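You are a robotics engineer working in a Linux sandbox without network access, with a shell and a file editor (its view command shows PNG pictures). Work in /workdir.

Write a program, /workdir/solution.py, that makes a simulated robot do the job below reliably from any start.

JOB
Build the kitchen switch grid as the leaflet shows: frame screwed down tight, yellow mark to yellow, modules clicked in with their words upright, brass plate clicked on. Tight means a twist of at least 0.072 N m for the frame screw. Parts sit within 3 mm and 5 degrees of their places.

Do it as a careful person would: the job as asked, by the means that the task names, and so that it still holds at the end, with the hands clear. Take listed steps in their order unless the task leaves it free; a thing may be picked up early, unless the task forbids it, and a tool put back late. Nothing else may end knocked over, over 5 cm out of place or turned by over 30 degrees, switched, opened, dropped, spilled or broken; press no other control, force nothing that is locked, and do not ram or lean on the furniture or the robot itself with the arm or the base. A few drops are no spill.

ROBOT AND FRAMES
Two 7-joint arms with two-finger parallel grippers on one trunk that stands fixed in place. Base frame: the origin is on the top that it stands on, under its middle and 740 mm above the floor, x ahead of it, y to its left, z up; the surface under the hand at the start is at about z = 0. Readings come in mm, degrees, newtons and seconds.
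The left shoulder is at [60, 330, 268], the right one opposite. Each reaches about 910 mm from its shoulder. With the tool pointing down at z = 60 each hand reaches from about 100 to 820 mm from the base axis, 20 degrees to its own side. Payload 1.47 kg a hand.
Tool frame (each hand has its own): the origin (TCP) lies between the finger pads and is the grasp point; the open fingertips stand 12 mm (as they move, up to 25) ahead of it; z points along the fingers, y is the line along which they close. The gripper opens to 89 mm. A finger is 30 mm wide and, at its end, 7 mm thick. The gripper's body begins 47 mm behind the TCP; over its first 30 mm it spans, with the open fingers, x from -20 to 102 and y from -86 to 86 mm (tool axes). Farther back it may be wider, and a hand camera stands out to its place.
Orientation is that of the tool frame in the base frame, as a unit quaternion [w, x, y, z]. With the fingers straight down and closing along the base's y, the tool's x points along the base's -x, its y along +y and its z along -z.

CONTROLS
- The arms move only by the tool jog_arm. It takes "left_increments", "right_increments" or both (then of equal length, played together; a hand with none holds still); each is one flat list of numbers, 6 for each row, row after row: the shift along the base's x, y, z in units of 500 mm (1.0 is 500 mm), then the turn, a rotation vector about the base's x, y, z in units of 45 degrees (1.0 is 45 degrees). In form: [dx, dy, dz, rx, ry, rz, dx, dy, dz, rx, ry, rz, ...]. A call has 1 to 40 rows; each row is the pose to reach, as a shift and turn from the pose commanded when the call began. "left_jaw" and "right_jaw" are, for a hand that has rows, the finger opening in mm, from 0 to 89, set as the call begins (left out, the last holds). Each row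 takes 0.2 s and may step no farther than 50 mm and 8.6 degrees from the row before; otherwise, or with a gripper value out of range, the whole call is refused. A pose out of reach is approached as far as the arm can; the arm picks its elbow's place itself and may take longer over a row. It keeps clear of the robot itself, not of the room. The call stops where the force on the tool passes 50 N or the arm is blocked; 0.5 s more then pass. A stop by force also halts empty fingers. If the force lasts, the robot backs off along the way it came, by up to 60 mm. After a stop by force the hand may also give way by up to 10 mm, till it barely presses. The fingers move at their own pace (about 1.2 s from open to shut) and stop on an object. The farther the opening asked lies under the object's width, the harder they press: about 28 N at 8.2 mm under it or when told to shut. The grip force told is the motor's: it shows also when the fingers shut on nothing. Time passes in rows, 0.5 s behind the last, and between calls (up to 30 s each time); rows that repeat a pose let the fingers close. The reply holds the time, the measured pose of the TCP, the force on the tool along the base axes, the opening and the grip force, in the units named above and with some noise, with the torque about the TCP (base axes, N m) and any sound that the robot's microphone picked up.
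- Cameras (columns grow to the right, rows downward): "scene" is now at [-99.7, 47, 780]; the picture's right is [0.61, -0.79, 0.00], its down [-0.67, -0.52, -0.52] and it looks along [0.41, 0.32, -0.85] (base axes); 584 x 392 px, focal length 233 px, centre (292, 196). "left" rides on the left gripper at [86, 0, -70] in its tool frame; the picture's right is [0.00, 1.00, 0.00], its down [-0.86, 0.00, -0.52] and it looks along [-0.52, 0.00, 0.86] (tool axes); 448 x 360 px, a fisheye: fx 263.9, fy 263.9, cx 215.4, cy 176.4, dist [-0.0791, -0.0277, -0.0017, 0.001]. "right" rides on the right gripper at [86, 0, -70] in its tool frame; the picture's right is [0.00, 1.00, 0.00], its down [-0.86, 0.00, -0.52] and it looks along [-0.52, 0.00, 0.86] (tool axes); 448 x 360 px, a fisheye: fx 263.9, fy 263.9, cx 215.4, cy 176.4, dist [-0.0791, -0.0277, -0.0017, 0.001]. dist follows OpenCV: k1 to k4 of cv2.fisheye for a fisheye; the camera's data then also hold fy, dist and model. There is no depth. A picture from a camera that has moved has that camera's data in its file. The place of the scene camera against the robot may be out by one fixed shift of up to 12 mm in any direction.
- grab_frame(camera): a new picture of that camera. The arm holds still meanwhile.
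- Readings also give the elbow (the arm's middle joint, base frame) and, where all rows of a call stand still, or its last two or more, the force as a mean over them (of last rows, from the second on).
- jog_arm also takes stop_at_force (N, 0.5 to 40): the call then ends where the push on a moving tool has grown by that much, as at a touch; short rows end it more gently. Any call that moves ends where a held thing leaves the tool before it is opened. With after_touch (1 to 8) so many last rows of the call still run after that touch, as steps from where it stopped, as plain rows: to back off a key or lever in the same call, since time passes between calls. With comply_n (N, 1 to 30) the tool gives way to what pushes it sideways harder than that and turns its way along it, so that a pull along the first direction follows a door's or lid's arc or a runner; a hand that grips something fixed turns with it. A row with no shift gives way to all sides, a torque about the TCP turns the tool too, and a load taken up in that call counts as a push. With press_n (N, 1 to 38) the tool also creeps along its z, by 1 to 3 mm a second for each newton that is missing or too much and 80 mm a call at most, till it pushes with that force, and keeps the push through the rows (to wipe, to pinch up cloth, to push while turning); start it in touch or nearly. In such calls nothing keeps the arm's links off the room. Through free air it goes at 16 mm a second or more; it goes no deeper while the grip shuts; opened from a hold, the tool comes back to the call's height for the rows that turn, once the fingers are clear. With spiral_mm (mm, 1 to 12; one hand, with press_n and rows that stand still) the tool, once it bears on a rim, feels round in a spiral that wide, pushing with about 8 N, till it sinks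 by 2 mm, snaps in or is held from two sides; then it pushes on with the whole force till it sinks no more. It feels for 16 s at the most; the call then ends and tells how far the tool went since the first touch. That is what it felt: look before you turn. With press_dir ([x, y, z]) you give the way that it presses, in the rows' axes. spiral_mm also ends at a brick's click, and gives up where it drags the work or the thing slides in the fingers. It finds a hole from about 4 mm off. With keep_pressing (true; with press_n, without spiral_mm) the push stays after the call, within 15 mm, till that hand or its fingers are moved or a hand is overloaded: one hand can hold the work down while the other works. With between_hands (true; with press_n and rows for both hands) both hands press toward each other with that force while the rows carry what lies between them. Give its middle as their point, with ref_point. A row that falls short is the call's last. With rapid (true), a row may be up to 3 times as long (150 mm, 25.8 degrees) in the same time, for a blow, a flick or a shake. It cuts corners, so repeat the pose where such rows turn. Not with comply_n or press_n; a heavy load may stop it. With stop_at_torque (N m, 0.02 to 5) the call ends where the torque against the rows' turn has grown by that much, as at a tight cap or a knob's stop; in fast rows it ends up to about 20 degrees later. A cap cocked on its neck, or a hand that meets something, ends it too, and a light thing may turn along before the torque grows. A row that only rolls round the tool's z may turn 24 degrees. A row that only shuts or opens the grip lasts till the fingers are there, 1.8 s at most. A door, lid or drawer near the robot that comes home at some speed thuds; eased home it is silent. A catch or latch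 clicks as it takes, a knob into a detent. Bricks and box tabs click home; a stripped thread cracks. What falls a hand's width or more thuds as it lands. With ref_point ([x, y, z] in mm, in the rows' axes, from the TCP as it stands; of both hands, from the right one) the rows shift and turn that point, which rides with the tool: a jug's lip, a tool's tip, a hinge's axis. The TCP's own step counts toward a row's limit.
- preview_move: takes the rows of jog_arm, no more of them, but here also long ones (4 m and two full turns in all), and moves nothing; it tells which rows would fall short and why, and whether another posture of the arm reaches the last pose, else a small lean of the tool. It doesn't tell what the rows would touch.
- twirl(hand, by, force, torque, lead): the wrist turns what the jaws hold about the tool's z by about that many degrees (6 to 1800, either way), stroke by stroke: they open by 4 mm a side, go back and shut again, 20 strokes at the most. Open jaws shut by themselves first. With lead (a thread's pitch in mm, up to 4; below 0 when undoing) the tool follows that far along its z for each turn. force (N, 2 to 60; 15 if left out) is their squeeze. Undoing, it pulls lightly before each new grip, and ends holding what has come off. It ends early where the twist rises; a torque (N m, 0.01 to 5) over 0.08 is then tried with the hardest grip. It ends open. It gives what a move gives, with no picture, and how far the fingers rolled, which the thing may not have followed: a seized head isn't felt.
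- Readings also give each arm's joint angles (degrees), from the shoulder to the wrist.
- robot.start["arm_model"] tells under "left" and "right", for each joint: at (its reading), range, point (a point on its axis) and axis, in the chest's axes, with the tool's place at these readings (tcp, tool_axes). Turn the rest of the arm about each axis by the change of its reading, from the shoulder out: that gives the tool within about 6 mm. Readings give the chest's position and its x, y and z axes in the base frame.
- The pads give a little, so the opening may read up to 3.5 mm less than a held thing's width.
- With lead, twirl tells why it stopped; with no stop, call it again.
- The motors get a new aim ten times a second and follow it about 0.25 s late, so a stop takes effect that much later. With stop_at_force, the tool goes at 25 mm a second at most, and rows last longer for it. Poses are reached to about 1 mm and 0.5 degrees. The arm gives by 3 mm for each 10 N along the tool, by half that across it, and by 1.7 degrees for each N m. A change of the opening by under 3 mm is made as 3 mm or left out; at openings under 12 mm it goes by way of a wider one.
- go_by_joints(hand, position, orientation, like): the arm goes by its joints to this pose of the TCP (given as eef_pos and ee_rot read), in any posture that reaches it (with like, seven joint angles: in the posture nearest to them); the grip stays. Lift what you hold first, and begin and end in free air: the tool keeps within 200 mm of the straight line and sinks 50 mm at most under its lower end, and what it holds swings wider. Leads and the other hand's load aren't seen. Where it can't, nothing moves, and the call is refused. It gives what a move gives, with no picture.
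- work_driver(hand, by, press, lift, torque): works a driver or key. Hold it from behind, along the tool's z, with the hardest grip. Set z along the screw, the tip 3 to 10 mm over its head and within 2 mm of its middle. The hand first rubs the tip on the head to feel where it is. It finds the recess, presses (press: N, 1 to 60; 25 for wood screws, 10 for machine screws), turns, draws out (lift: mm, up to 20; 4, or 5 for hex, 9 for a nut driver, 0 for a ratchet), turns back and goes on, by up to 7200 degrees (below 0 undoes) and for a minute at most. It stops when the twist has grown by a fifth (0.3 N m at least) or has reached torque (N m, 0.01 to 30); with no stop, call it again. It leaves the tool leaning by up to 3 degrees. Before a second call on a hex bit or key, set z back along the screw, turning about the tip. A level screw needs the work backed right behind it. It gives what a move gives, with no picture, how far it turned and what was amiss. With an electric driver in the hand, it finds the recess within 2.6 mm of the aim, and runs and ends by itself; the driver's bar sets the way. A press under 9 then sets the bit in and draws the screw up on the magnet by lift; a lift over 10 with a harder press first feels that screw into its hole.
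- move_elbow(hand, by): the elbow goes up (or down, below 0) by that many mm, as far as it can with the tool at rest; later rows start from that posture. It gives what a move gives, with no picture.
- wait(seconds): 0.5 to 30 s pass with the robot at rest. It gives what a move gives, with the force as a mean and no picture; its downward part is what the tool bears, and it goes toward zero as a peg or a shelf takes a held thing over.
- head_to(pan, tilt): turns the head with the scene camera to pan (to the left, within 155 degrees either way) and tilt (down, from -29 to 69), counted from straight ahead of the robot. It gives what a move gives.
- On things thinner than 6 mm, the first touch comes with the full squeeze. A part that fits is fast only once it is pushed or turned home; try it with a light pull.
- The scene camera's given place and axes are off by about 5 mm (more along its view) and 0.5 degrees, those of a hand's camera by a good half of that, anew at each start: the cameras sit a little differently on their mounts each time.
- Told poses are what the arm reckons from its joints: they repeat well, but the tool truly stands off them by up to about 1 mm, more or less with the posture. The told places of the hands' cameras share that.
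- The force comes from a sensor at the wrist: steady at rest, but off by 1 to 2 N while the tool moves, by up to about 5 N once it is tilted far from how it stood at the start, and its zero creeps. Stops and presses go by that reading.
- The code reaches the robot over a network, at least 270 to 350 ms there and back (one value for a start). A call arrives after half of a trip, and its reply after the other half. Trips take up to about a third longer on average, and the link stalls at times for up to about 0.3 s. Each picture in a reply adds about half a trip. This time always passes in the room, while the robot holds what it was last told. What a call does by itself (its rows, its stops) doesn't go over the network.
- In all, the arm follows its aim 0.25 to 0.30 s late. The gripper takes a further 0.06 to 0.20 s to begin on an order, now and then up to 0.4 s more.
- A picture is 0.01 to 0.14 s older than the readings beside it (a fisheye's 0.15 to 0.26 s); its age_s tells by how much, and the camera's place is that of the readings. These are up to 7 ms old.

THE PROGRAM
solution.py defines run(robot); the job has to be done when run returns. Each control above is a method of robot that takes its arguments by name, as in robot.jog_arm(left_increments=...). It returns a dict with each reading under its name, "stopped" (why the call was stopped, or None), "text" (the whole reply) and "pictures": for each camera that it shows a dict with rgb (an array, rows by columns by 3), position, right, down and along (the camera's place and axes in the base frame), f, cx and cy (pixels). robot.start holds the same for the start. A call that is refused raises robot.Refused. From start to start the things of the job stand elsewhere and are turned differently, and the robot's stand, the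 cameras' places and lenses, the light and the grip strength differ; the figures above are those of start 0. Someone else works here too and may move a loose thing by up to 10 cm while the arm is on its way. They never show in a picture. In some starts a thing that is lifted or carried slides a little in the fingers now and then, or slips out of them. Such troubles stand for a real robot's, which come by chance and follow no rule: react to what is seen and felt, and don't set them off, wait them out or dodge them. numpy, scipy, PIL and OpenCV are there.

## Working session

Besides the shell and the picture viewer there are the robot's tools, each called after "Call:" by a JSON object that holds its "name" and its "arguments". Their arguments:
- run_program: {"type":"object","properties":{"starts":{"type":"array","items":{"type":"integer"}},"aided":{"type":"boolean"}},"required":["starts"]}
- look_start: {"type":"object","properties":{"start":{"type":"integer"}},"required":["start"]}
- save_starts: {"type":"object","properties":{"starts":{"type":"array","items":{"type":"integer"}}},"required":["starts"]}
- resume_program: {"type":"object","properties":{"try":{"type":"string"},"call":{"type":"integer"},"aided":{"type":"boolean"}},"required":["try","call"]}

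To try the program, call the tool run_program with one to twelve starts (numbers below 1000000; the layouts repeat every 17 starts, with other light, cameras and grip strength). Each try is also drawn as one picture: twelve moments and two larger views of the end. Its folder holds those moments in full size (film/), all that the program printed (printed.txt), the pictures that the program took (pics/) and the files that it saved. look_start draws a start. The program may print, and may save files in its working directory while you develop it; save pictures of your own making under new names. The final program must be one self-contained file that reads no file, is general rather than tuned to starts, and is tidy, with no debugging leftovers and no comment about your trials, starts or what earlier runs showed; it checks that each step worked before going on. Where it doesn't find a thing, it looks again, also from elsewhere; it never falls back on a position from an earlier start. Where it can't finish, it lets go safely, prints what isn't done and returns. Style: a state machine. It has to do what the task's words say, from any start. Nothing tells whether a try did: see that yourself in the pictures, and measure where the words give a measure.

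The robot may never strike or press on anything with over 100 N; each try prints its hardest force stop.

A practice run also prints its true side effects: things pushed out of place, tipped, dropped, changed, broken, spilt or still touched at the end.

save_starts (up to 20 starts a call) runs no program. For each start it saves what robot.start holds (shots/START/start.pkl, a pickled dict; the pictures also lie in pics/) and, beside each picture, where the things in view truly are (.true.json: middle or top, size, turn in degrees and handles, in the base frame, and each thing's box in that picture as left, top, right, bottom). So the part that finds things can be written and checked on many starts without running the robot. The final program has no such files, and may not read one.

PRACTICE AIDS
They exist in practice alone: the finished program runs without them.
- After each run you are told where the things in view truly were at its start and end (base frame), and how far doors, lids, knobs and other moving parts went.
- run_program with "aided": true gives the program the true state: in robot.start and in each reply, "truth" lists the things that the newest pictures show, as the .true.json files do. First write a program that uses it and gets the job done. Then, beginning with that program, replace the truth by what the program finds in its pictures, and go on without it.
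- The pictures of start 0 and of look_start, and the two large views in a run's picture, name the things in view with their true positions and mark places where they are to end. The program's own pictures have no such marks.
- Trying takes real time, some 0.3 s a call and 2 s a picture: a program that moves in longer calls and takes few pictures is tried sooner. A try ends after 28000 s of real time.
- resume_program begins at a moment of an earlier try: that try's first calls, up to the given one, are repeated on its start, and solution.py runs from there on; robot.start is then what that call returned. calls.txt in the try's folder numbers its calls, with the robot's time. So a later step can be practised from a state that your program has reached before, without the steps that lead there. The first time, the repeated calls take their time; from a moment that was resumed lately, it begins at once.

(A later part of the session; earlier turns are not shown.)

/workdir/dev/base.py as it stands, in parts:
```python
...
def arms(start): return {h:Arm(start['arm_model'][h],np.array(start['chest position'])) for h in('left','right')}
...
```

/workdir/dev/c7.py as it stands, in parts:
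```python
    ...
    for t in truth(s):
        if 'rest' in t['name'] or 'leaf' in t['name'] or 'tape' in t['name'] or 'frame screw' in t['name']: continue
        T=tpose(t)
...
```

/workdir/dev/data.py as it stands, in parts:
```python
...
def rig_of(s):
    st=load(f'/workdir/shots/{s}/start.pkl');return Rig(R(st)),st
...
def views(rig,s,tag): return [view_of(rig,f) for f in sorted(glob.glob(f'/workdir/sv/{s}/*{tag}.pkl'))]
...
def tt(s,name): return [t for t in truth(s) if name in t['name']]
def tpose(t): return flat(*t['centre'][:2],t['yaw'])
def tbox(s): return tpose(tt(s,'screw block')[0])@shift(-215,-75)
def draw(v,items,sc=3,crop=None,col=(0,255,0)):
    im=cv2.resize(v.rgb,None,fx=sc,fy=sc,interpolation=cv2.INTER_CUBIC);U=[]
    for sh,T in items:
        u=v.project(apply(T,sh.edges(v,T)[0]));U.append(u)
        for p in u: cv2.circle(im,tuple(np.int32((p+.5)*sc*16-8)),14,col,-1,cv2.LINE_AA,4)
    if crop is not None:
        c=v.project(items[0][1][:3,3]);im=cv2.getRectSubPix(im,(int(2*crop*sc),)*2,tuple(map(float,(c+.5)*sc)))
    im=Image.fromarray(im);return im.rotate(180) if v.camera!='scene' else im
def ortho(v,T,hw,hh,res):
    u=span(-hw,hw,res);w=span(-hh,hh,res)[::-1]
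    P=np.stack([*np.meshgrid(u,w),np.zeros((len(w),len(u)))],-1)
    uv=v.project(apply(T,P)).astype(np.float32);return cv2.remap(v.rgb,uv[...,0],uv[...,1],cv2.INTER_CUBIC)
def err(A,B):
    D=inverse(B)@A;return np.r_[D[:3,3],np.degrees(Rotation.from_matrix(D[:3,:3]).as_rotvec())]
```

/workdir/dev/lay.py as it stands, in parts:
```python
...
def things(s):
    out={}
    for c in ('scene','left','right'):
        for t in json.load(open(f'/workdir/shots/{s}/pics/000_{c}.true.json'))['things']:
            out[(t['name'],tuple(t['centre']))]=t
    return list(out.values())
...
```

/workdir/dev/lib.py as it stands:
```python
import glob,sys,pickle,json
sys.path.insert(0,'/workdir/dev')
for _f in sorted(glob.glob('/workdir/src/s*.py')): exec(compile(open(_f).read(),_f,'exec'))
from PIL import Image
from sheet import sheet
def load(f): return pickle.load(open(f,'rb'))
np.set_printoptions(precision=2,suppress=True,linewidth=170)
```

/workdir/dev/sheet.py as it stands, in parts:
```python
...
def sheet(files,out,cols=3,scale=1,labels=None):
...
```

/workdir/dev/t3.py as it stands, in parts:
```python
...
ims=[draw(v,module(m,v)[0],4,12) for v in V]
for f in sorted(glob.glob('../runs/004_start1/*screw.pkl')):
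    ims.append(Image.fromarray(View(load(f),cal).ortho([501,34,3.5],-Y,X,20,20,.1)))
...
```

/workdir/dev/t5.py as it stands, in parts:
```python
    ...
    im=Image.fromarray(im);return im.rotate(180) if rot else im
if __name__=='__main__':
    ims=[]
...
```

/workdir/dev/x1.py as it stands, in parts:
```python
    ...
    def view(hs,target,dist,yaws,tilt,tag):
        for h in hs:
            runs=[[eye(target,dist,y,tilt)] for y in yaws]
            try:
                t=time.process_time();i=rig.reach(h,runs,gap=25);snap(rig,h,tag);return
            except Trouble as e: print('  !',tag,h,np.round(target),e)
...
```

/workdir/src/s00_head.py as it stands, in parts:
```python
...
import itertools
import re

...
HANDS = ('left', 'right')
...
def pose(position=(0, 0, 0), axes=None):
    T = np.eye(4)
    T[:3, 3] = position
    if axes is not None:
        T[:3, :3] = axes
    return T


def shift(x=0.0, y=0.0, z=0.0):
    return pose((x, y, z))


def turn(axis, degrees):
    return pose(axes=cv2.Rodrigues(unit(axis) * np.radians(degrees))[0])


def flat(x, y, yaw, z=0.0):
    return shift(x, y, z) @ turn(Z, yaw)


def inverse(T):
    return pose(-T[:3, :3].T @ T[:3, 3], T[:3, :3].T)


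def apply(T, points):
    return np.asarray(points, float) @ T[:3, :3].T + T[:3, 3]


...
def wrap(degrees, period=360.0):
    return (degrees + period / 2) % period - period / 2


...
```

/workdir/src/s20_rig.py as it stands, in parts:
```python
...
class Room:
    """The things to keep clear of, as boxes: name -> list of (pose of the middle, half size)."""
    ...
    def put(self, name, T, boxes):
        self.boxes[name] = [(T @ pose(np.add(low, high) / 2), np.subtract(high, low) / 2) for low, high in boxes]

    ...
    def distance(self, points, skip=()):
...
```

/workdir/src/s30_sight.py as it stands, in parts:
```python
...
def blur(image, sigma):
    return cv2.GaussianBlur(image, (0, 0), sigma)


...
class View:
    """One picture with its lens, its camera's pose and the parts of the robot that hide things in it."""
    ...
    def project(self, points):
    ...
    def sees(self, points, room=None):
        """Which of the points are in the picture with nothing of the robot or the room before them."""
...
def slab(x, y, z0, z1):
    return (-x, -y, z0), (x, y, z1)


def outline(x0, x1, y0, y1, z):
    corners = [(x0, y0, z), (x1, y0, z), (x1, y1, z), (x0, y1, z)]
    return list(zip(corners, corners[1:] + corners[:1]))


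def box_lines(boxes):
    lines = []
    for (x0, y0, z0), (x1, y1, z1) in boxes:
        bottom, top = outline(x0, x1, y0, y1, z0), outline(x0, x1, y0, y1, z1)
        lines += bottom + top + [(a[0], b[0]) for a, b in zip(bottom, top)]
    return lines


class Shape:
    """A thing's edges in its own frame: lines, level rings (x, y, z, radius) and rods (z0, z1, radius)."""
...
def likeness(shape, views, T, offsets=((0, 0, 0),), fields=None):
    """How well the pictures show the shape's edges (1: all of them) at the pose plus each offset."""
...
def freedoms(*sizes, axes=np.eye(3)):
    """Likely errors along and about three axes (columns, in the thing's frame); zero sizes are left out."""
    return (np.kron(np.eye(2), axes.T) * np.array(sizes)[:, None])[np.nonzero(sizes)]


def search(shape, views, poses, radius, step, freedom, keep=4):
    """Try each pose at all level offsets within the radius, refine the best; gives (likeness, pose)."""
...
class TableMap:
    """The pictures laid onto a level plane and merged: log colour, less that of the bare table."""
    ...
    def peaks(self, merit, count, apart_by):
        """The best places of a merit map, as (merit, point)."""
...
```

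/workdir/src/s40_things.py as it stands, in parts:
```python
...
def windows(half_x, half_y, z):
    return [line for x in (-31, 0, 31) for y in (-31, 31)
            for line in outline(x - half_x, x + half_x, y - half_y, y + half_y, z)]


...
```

View /workdir/dev/a.png

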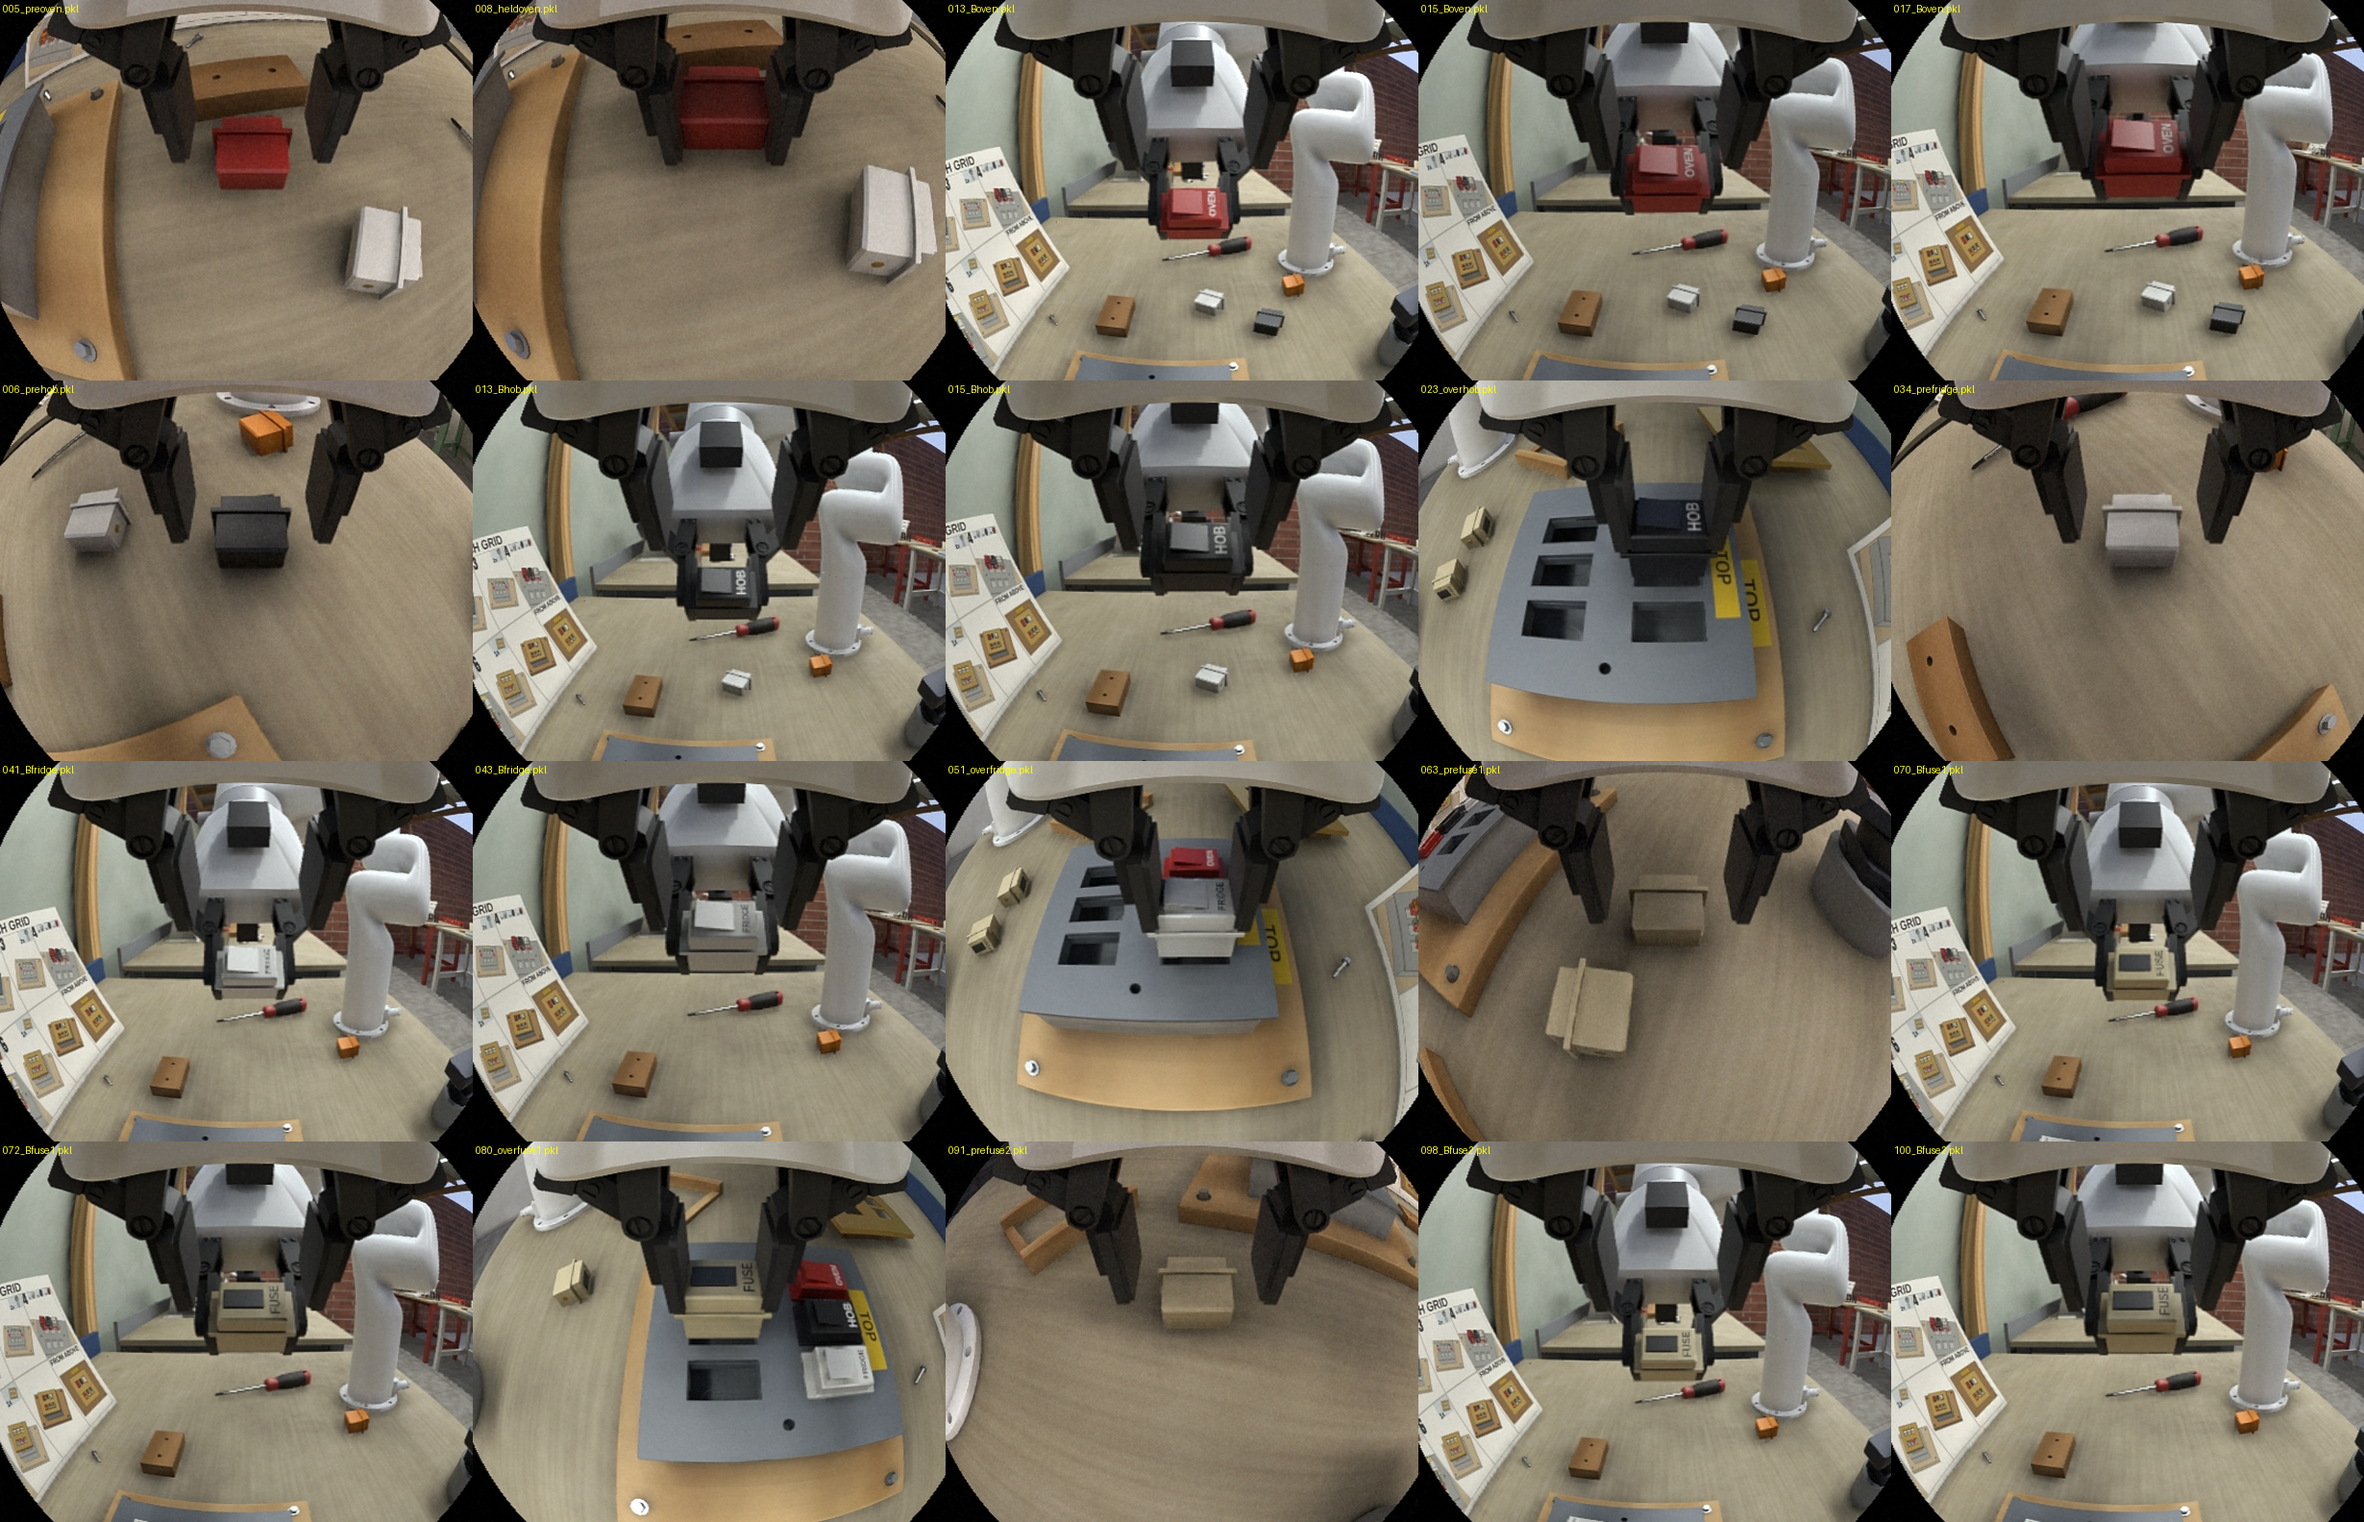

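```bash
cd /workdir/dev && cat > c8.py <<'E'
from data import *
M=load('mounts3.pk')
MB=[slab(10.5,18,-22,0),slab(13,21,0,2.7),slab(11.25,16,2.7,12.5)]
MOD=Shape(4,box_lines(MB),solids=MB)
rig,st=rig_of(1);rig.mounts.update(M[1]);ims=[]
def old(f):
    d=load(f);rig.now=d['read'];v=View(rig,d['cam'],d);v.rgb=d['rgb'];v.f=f;return v
for f,back in [('018_start1/015_Boven',45),('019_start1/015_Bhob',45),('019_start1/043_Bfridge',45),('019_start1/072_Bfuse1',45),('019_start1/023_overhob',0),('019_start1/051_overfridge',0),('019_start1/080_overfuse1',0)]:
    v=old(f'../runs/{f}.pkl');tl=v.tools[v.camera];best=None
    for z in ((27.5,) if back==0 else (47,52,57,62,67,72,77)):
        T=fit(MOD,[v],tl@shift(z=z)@turn(Y,180)@turn(Z,180),freedoms(4,2,4,1,5,1),(7,4,2,1.5));l=likeness(MOD,[v],T)[0]
        if best is None or l>best[0]: best=l,T
    l,T=best;print(f,l.round(2),err(T,tl@turn(Y,180)@turn(Z,180)))
    ims+=[draw(v,[(MOD,T)],3,70),Image.fromarray(ortho(v,T@shift(z=12.5),20,21,.1))]
for f in('021_start1/022_neon','021_start1/024_neon'):
    v=old(f'../runs/{f}.pkl');ims.append(Image.fromarray(v.rgb).rotate(180))
for f in('013_start1/005_drv','013_start1/007_drv'):
    v=old(f'../runs/{f}.pkl');t=tt(1,'driver')[0];ims.append(Image.fromarray(ortho(v,tpose(t)@shift(z=11)@turn(Y,4.3),110,25,.25)))
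sheet(ims[:16],'a.png',6)
S=Image.open('a.png');S.paste(ims[16],(1700,850));S.paste(ims[17],(1700,1060));S.save('a.png')
E
python3 c8.py
```

```text
018_start1/015_Boven 0.5 [  0.55  -0.5  -47.     0.09   3.02  -0.16]
019_start1/015_Bhob 0.46 [ -0.12   1.38 -45.7    0.1    1.26  -0.32]
019_start1/043_Bfridge 0.57 [  1.     0.31 -43.02  -0.16  -1.98  -0.27]
019_start1/072_Bfuse1 0.59 [  0.8    1.04 -43.44  -0.13  -0.52  -0.29]
019_start1/023_overhob 0.45 [  0.34   0.05 -29.42  -0.17  -2.03  -0.3 ]
019_start1/051_overfridge 0.53 [ -0.09   0.5  -28.26  -0.25   0.56  -0.16]
019_start1/080_overfuse1 0.46 [  1.01   0.11 -27.47  -0.01   0.71  -0.05]
```

View /workdir/dev/a.png

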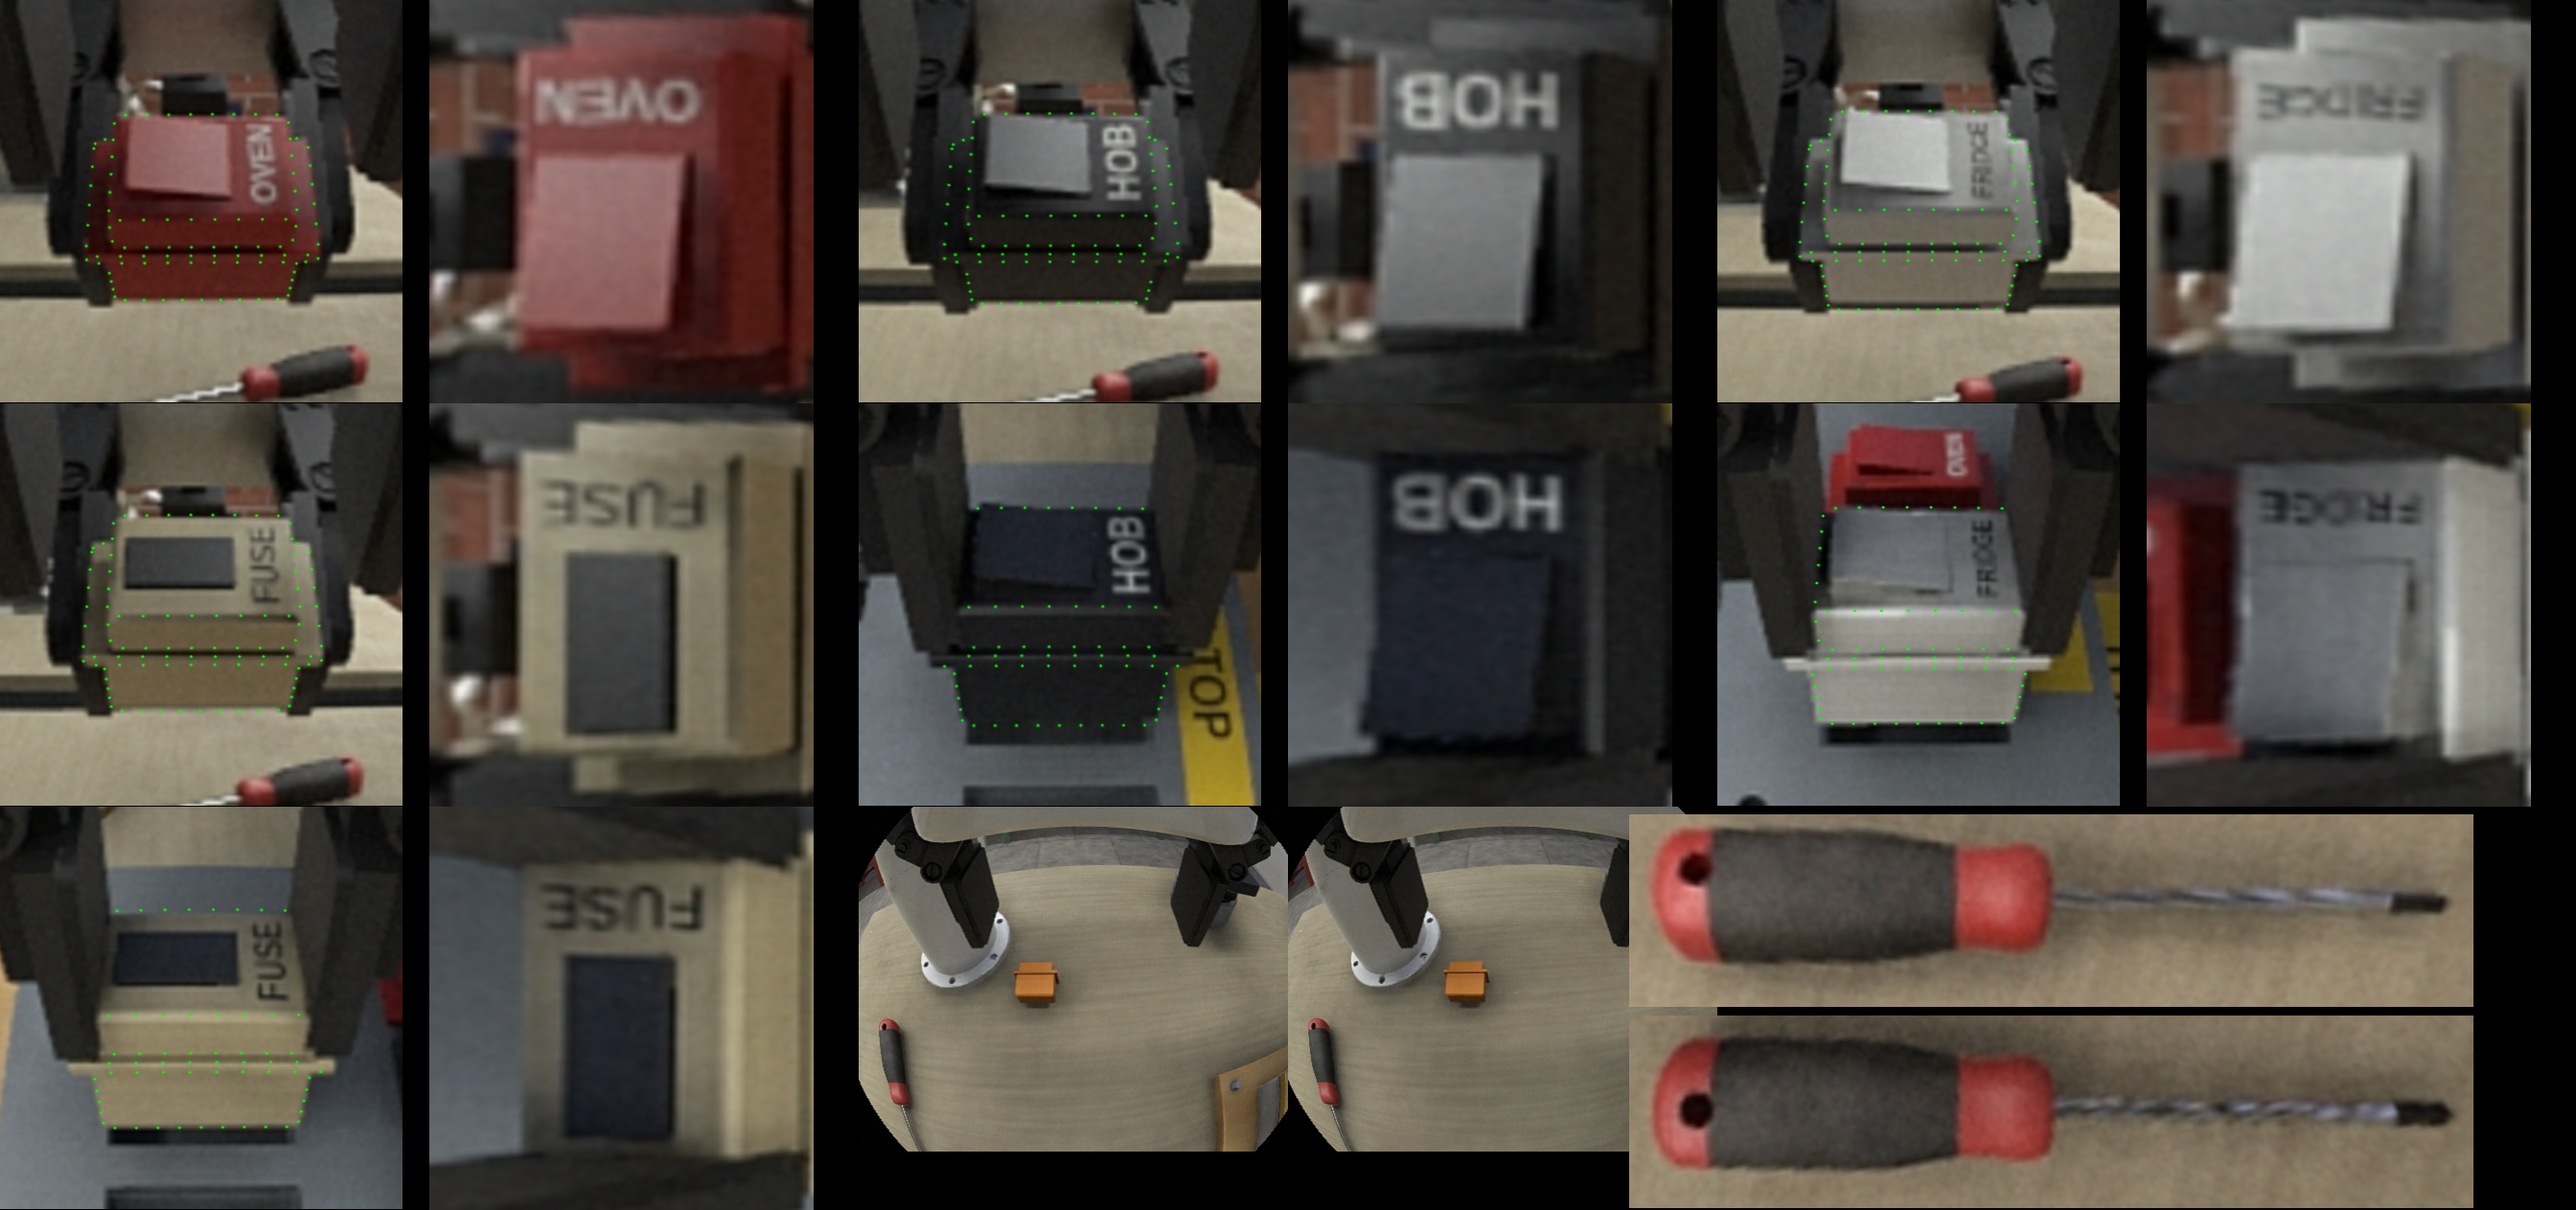

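```bash
cd /workdir && cat >> src/s40_things.py <<'E'


def lying(tilt, height, roll=0):
    """Pose of a thing on its side, its z axis along x and rising by tilt."""
    return shift(z=height) @ turn(Y, 90 - tilt) @ turn(Z, roll)


@dataclass(eq=False)
class Kind:
    """What a sort of thing looks like; its z axis points up when it is fitted or used."""
    shape: Shape
    bulk: list      # boxes that hold it
    rests: list     # (pose on the table with yaw 0, period of its yaw); the first is the usual one
    spot: float     # radius of its patch of colour
    middle: float   # z of that patch


MODULE_BULK = [slab(10.5, 18, -22, 0), slab(13, 21, 0, 2.7), slab(11.25, 16, 2.7, 12.5)]
MODULE = Kind(Shape(4, box_lines(MODULE_BULK), solids=MODULE_BULK), MODULE_BULK + [((-8, -5, 12), (8, 14, 16))],
              [(lying(6.5, 13, 180), 360), (lying(7.8, 20.8, 90), 360), (shift(z=22), 180),
               (shift(z=14.5) @ turn(X, 180), 180)], 13, -4)
SCREW = Kind(Shape(2, rings=[(0, 0, 0, 4.5), (0, 0, 4, 4.2), (0, 0, -20, 1.8)], rods=[(-20, 0, 2), (0, 4, 4.5)]),
             [slab(2, 2, -20, 0), slab(4.5, 4.5, 0, 4)], [(lying(7, 4.5), 360)], 5, -6)
DRIVER = Kind(Shape(5, rings=[(0, 0, 1, 1.6), (0, 0, 100, 11), (0, 0, 124, 13.3), (0, 0, 188, 16.8), (0, 0, 203, 11)],
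                    rods=[(0, 100, 2.75), (100, 124, 13.5), (124, 145, 14.4), (145, 188, 16.6), (188, 200, 16)]),
              [slab(3, 3, 0, 100), slab(14, 14, 100, 140), slab(17, 17, 140, 204)], [(lying(4.3, 3.3), 360)], 17, 156)
FRAME = Kind(Shape(8, outline(-73, 73, -73, 73, 0) + windows(10.8, 18.3, 0), [(x, 0, 0, 2.5) for x in (-56, 56)]),
             [slab(73, 73, -12, 0)], [(shift(z=34), 180)], 55, 0)
PLATE = Kind(Shape(8, outline(-73, 73, -73, 73, 0) + windows(12, 16.5, 0)),
             [slab(73, 73, -9, 0)], [(shift(z=31), 180)], 55, 0)
BLOCK = Kind(Shape(6, box_lines([slab(40, 22, -20, 0)]), solids=[slab(40, 22, -20, 0)]),
             [slab(40, 22, -20, 0)], [(shift(z=20), 180)], 22, 0)

# Colours against the bare table, in log units: brightness, red less green, green less blue; and their spread.
GREY, BRASS = ((-0.11, -0.09, -0.18), (0.3, 0.06, 0.08)), ((0.1, 0.07, 0.35), (0.6, 0.08, 0.16))
WOOD, STEEL = ((-0.15, 0.18, 0.18), (0.2, 0.06, 0.07)), ((0.0, -0.07, -0.15), (0.7, 0.06, 0.11))
RED, ORANGE = ((-0.35, 0.75, -0.09), (0.45, 0.35, 0.16)), ((-0.1, 0.36, 0.57), (0.4, 0.12, 0.3))
BLACK, WHITE = ((-0.65, -0.06, -0.16), (0.35, 0.08, 0.1)), ((0.44, -0.07, -0.14), (0.3, 0.06, 0.08))
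BEIGE = ((0.33, -0.01, 0.02), (0.2, 0.05, 0.07))


def tint(log_rgb):
    return log_rgb @ np.array([(1 / 3, 1, 0), (1 / 3, -1, 1), (1 / 3, 0, -1)], np.float32)


def closeness(log_rgb, colour):
    return np.exp(-(((tint(log_rgb) - colour[0]) / colour[1]) ** 2).sum(-1)).astype(np.float32)


def patches(table, room, kind, colour, count):
    """Places on a table map where a patch of this colour and size lies outside the known things."""
    alike = closeness(table.colour, colour) * (table.weight > 0.02) * (room.distance(table.points) > 2)
    size = kind.spot / table.cell
    merit = blur(alike, 0.6 * size) - blur(alike, 1.8 * size)
    return table.peaks(merit, count, 2.5 * kind.spot + 10)


def best_views(views, point, count):
    """The nearest views that show the point."""
    showing = [view for view in views if view.sees(point[None])[0]]
    return sorted(showing, key=lambda view: np.linalg.norm(view.eye - point))[:count]


def settle(kind, views, point, rests):
    """How a thing lies whose patch of colour is near the point; gives (likeness, pose)."""
    results = []
    for rest, period in rests:
        middle = apply(rest, (0, 0, kind.middle))
        size = np.abs(np.array(kind.bulk) - (0, 0, kind.middle)).max()
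        poses = [flat(*point[:2], yaw) @ shift(-middle[0], -middle[1]) @ rest
                 for yaw in range(0, period, 4 if size > 60 else 12)]
        step = 1.5 if kind is SCREW else 3
        results.append(search(kind.shape, views, poses, 0.4 * kind.spot + 5, step,
                              freedoms(4, 4, 0.3, 0, 0, 6, axes=rest[:3, :3].T)))
    return results
E
sed -i 's/^import re$/import re\nfrom dataclasses import dataclass/' src/s00_head.py
cat > dev/c9.py <<'E'
from data import *
M=load('mounts3.pk');bad=[]
def tpart(t,kind):
    if kind is MODULE: return flat(*t['centre'][:2],t['yaw']+180)@shift(3.5)@kind.rests[0][0]
    if kind is SCREW: return flat(*t['centre'][:2],t['yaw']+180)@shift(8)@kind.rests[0][0]
    if kind is DRIVER: return flat(*t['centre'][:2],t['yaw']+180)@shift(-102)@kind.rests[0][0]
    return tpose(t)@kind.rests[0][0]
L=[('grid frame',FRAME,GREY),('brass',PLATE,BRASS),('screw block',BLOCK,WOOD),('driver',DRIVER,BLACK),('oven',MODULE,RED),('hob',MODULE,BLACK),('fridge',MODULE,WHITE),('neon',MODULE,ORANGE),('fuse',MODULE,BEIGE),('frame screw',SCREW,STEEL)]
def base_room(s,rig):
    B=tbox(s);l=tt(s,'leaflet')[0];room=Room();room.put('leaflet',tpose(l)@shift(0,-100)@turn(X,54),[((-215,0,-200),(215,330,3))])
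    room.put('box',B,[((-121,-101,0),(121,111,21)),((-70,-70,0),(70,70,60))])
    for h in HANDS: room.put(h,pose(rig.arms[h].foot),[slab(64,30,0,24),slab(30,64,0,24),slab(52,52,0,24),((-100,-25,0),(0,25,50))])
    return room
if __name__=='__main__':
  res={}
  for s in (map(int,sys.argv[1:]) if sys.argv[1:] else range(17)):
    rig,st=rig_of(s);rig.mounts.update(M[s]);V=views(rig,s,'survey')+views(rig,s,'box');B=tbox(s);t0=time.process_time();room=base_room(s,rig)
    m=TableMap(V,room,B@shift(50,-40,22),520,330,3)
    for name,kind,col in L:
        if kind is SCREW: m=TableMap(V,room,B@shift(100,-40,3),360,300,1.5)
        tr=tt(s,name);C=patches(m,room,kind,col,len(tr)+2);row=[]
        for merit,p in C:
            W=best_views(V,p,3)
            if not W: continue
            R=settle(kind,W,p,kind.rests);k=int(np.argmax([r[0] for r in R]));l,T=R[0]
            t=min(tr,key=lambda t:np.linalg.norm(tpart(t,kind)[:2,3]-T[:2,3]));G=tpart(t,kind);r0=kind.rests[0][0]
            e=err(T@inverse(r0),G@inverse(r0));e[5]=wrap(e[5],kind.rests[0][1]);hit=np.linalg.norm(apply(G,(0,0,kind.middle))[:2]-p[:2])<kind.spot+5
            res.setdefault(name,[]).append((s,hit,merit,l,max([r[0] for r in R[1:]],default=0),*e[[0,1,2,5]]))
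            if hit: room.put(name+str(merit),T,kind.bulk)
            if hit and (abs(e[5])>8 or np.abs(e[:2]).max()>3 or k): print(s,name,'merit',round(merit,2),[round(r[0],2) for r in R],e[[0,1,2,5]]);bad.append(draw(W[0],[(kind.shape,T)],5,30 if kind in(SCREW,MODULE) else 100).resize((300,300)))
    print(s,round(time.process_time()-t0,1),end='; ',flush=True)
  print()
  for k,a in res.items():
    a=np.array(a,float);h=a[a[:,1]>0];f=a[a[:,1]==0]
    print(k,len(h),'merit %.2f..%.2f false %.2f | like %.2f..%.2f other-rest gap %.2f false %.2f'%(h[:,2].min(),h[:,2].max(),f[:,2].max(),h[:,3].min(),h[:,3].max(),(h[:,3]-h[:,4]).min(),f[:,3].max()),'med',np.median(h[:,5:],0),'mad',1.5*np.median(abs(h[:,5:]-np.median(h[:,5:],0)),0))
  if bad: sheet(bad[:24],'a.png',8)
E
cd dev; time python3 c9.py
```

```text
0 grid frame merit 0.29 [np.float64(0.48)] [-31.03   0.24   0.43   0.37]
0 17.4; 1 grid frame merit 0.33 [np.float64(0.51)] [-30.43  -0.09  -0.13   0.18]
1 driver merit 0.45 [np.float64(0.58)] [ 4.66  1.96  0.07 -1.11]
1 frame screw merit 0.32 [np.float64(0.23)] [-3.37  6.49  0.03 63.47]
1 frame screw merit 0.28 [np.float64(0.24)] [ -1.24  -4.85  -0.04 -56.81]
1 17.9; 2 grid frame merit 0.35 [np.float64(0.49)] [-31.66  -0.28   0.15   0.49]
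2 frame screw merit 0.31 [np.float64(0.28)] [-3.1   5.81 -0.11 65.4 ]
2 17.7; 3 grid frame merit 0.33 [np.float64(0.48)] [-31.02   0.25   0.1    0.27]
3 17.8; 4 grid frame merit 0.33 [np.float64(0.48)] [-31.34  -0.31   0.43   0.33]
4 frame screw merit 0.25 [np.float64(0.29)] [-3.98  7.63 -0.08 69.08]
4 17.6; 5 grid frame merit 0.33 [np.float64(0.47)] [-31.1   -0.1    0.09   0.12]
5 frame screw merit 0.32 [np.float64(0.25)] [-4.92  8.56 -0.07 67.6 ]
5 16.9; 6 grid frame merit 0.33 [np.float64(0.5)] [-31.42   0.46  -0.01  -0.39]
6 driver merit 0.48 [np.float64(0.54)] [ 4.2   2.67 -0.03 -1.13]
6 frame screw merit 0.33 [np.float64(0.19)] [-1.22  5.74 -0.02 48.34]
6 17.0; 7 grid frame merit 0.3 [np.float64(0.46)] [-30.63  -0.34   0.24   0.31]
7 frame screw merit 0.33 [np.float64(0.31)] [-5.34  6.48  0.01 67.91]
7 frame screw merit 0.33 [np.float64(0.3)] [-6.71  7.68 -0.02 71.  ]
7 16.9; 8 brass merit 0.34 [np.float64(0.68)] [-3.    0.95 -0.   -1.39]
8 frame screw merit 0.33 [np.float64(0.32)] [-5.32  7.24 -0.05 65.66]
8 frame screw merit 0.27 [np.float64(0.26)] [ -3.95  -6.66  -0.03 -66.84]
8 16.8; 9 grid frame merit 0.36 [np.float64(0.46)] [-30.22   0.36   0.3   -0.29]
9 fridge merit 0.51 [np.float64(0.28), np.float64(0.12), np.float64(0.28), np.float64(0.29)] [-0.81  0.33 -0.07 -0.91]
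9 frame screw merit 0.32 [np.float64(0.25)] [ -4.42  -5.98   0.08 -61.22]
9 18.1; 10 grid frame merit 0.3 [np.float64(0.43)] [-30.32   0.16   0.2    0.41]
10 driver merit 0.51 [np.float64(0.57)] [ 3.79  1.44 -0.05 -0.47]
10 frame screw merit 0.3 [np.float64(0.28)] [ -4.42  -7.45   0.01 -66.38]
10 frame screw merit 0.25 [np.float64(0.3)] [-4.53  7.4  -0.1  65.05]
10 17.8; 11 grid frame merit 0.33 [np.float64(0.49)] [-31.24   0.52   0.3    0.25]
11 brass merit 0.27 [np.float64(0.54)] [-30.27   1.1    0.05  -0.75]
11 oven merit 0.6 [np.float64(0.32), np.float64(0.29), np.float64(0.3), np.float64(0.29)] [ -3.48 -16.32  -0.01 -82.28]
11 18.2; 12 grid frame merit 0.32 [np.float64(0.48)] [-30.55   0.68   0.19  -0.34]
12 brass merit 0.32 [np.float64(0.49)] [30.95 -0.65  0.01 -0.14]
12 frame screw merit 0.39 [np.float64(0.25)] [-2.81  7.04 -0.03 63.19]
12 frame screw merit 0.31 [np.float64(0.24)] [ -3.54  -6.    -0.11 -56.6 ]
12 19.3; 13 driver merit 0.53 [np.float64(0.6)] [ 4.01  0.77  0.03 -0.09]
13 neon merit 0.64 [np.float64(0.27), np.float64(0.24), np.float64(0.3), np.float64(0.27)] [ -5.69  -4.7    0.   -88.18]
13 frame screw merit 0.38 [np.float64(0.25)] [ -6.95  -6.67   0.05 -69.55]
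13 frame screw merit 0.2 [np.float64(0.33)] [-4.94  6.93  0.07 66.17]
13 18.8; 14 grid frame merit 0.36 [np.float64(0.53)] [-30.69   0.14   0.55   0.18]
14 frame screw merit 0.35 [np.float64(0.28)] [ -4.78  -7.45  -0.03 -57.95]
14 18.8; 15 frame screw merit 0.33 [np.float64(0.23)] [-4.55  7.41 -0.06 60.11]
15 17.9; 16 grid frame merit 0.32 [np.float64(0.46)] [-31.2   -0.2    0.24   0.23]
16 frame screw merit 0.29 [np.float64(0.27)] [-5.4   7.57  0.   67.73]
16 frame screw merit 0.29 [np.float64(0.33)] [-5.9   6.91  0.   72.67]
16 20.0; 
grid frame 17 merit 0.29..0.36 false 0.04 | like 0.43..0.80 other-rest gap 0.43 false 0.16 med [-30.69   0.     0.24   0.18] mad [0.71 0.37 0.13 0.21]
brass 17 merit 0.27..0.38 false 0.09 | like 0.49..0.86 other-rest gap 0.49 false 0.19 med [ 0.24  0.12  0.02 -0.14] mad [0.33 0.96 0.1  0.2 ]
screw block 17 merit 0.42..0.52 false 0.04 | like 0.62..0.72 other-rest gap 0.62 false 0.35 med [0.73 0.04 0.08 0.02] mad [0.53 0.26 0.07 0.22]
driver 17 merit 0.45..0.53 false 0.61 | like 0.49..0.63 other-rest gap 0.49 false 0.39 med [ 1.76  1.62  0.   -0.47] mad [1.5  0.83 0.07 0.36]
oven 17 merit 0.37..0.63 false 0.03 | like 0.32..0.51 other-rest gap 0.01 false 0.27 med [-0.75  0.08  0.03  0.06] mad [1.1  0.71 0.09 0.64]
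hob 17 merit 0.50..0.61 false 0.25 | like 0.35..0.61 other-rest gap 0.09 false 0.32 med [-0.37 -0.17  0.02 -0.1 ] mad [0.38 0.68 0.1  0.81]
fridge 17 merit 0.51..0.64 false 0.24 | like 0.28..0.55 other-rest gap -0.01 false 0.25 med [-0.35 -0.1   0.05  0.06] mad [0.57 0.75 0.12 0.7 ]
neon 17 merit 0.32..0.64 false 0.02 | like 0.27..0.55 other-rest gap -0.03 false 0.31 med [-0.75 -0.11 -0.03 -0.2 ] mad [0.6  0.54 0.15 0.95]
fuse 34 merit 0.42..0.62 false 0.13 | like 0.30..0.57 other-rest gap 0.00 false 0.22 med [ 0.72 -0.14  0.02 -0.2 ] mad [0.62 0.57 0.08 0.77]
frame screw 22 merit 0.20..0.39 false 0.41 | like 0.19..0.33 other-rest gap 0.19 false 0.26 med [-4.47  6.49 -0.02 63.33] mad [ 1.34  1.68  0.05 10.07]
real	4m48.849s
user	5m11.294s
sys	0m0.459s
```

```bash
cd /workdir/dev && cat > c10.py <<'E'
from c9 import *
ims=[];ims2=[]
for s in (1,4,8,13,6,9):
    rig,st=rig_of(s);rig.mounts.update(M[s]);V=views(rig,s,'survey')+views(rig,s,'box');B=tbox(s);room=base_room(s,rig)
    m=TableMap(V,room,B@shift(50,-40,22),520,330,3)
    p=patches(m,room,FRAME,GREY,1)[0][1];print(apply(inverse(tpose(tt(s,'grid frame')[0])),p))
    for name,kind,col in L[:-1]:
        for t in tt(s,name): room.put(name+str(t['centre']),tpart(t,kind),kind.bulk)
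    m=TableMap(V,room,B@shift(100,-40,3),360,300,1.5)
    im=np.clip(128*np.exp(m.colour*1.5),0,255).astype(np.uint8);im[m.weight<.02]=(0,0,90)
    for t in tt(s,'frame screw'):
        q=(apply(inverse(B@shift(100,-40)),t['centre'])[:2]+(360,300))/1.5;cv2.circle(im,tuple(np.int32(q)),18,(0,255,0),1)
    for me,p in patches(m,room,SCREW,STEEL,4):
        q=(apply(inverse(B@shift(100,-40)),p)[:2]+(360,300))/1.5;cv2.circle(im,tuple(np.int32(q)),14,(255,0,0),1)
    ims.append(Image.fromarray(im[::-1]))
    for t in tt(s,'frame screw'):
        v=best_views(V,np.array(t['centre']),1)[0];ims2.append(Image.fromarray(ortho(v,tpart(t,SCREW)@inverse(SCREW.rests[0][0])@shift(-8,0,3.5),20,20,.2)))
rig,st=rig_of(1);rig.mounts.update(M[1])
for f in sorted(glob.glob('../runs/004_start1/*screw.pkl'))+sorted(glob.glob('../runs/00[68]_start1/*.pkl')):
    d=load(f);rig.now=d['read'];v=View(rig,d['cam'],d);v.rgb=d['rgb']
    c=np.array([501,34,3.]) if 'pre' in f or 'screw' in f else apply(v.tools['left' if '008' in f else 'right'],(0,0,25))
    u=v.project(c);ims2.append(Image.fromarray(cv2.getRectSubPix(v.rgb,(90,90),tuple(map(float,u)))).resize((200,200),Image.BICUBIC).rotate(180))
sheet(ims,'a.png',3,1.3);sheet(ims2,'b.png',9)
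A=Image.open('a.png');Bi=Image.open('b.png');S=Image.new('RGB',(A.width,A.height+Bi.height));S.paste(A);S.paste(Bi,(0,A.height));S.save('a.png')
E
python3 c10.py
```

```text
[-33.91 -17.27  22.  ]
[-38.77 -14.63  22.  ]
[ 24.49 -11.54  22.  ]
[-39.64 -10.6   22.  ]
[-38.13 -19.99  22.  ]
[-36.9  -13.25  22.  ]
```

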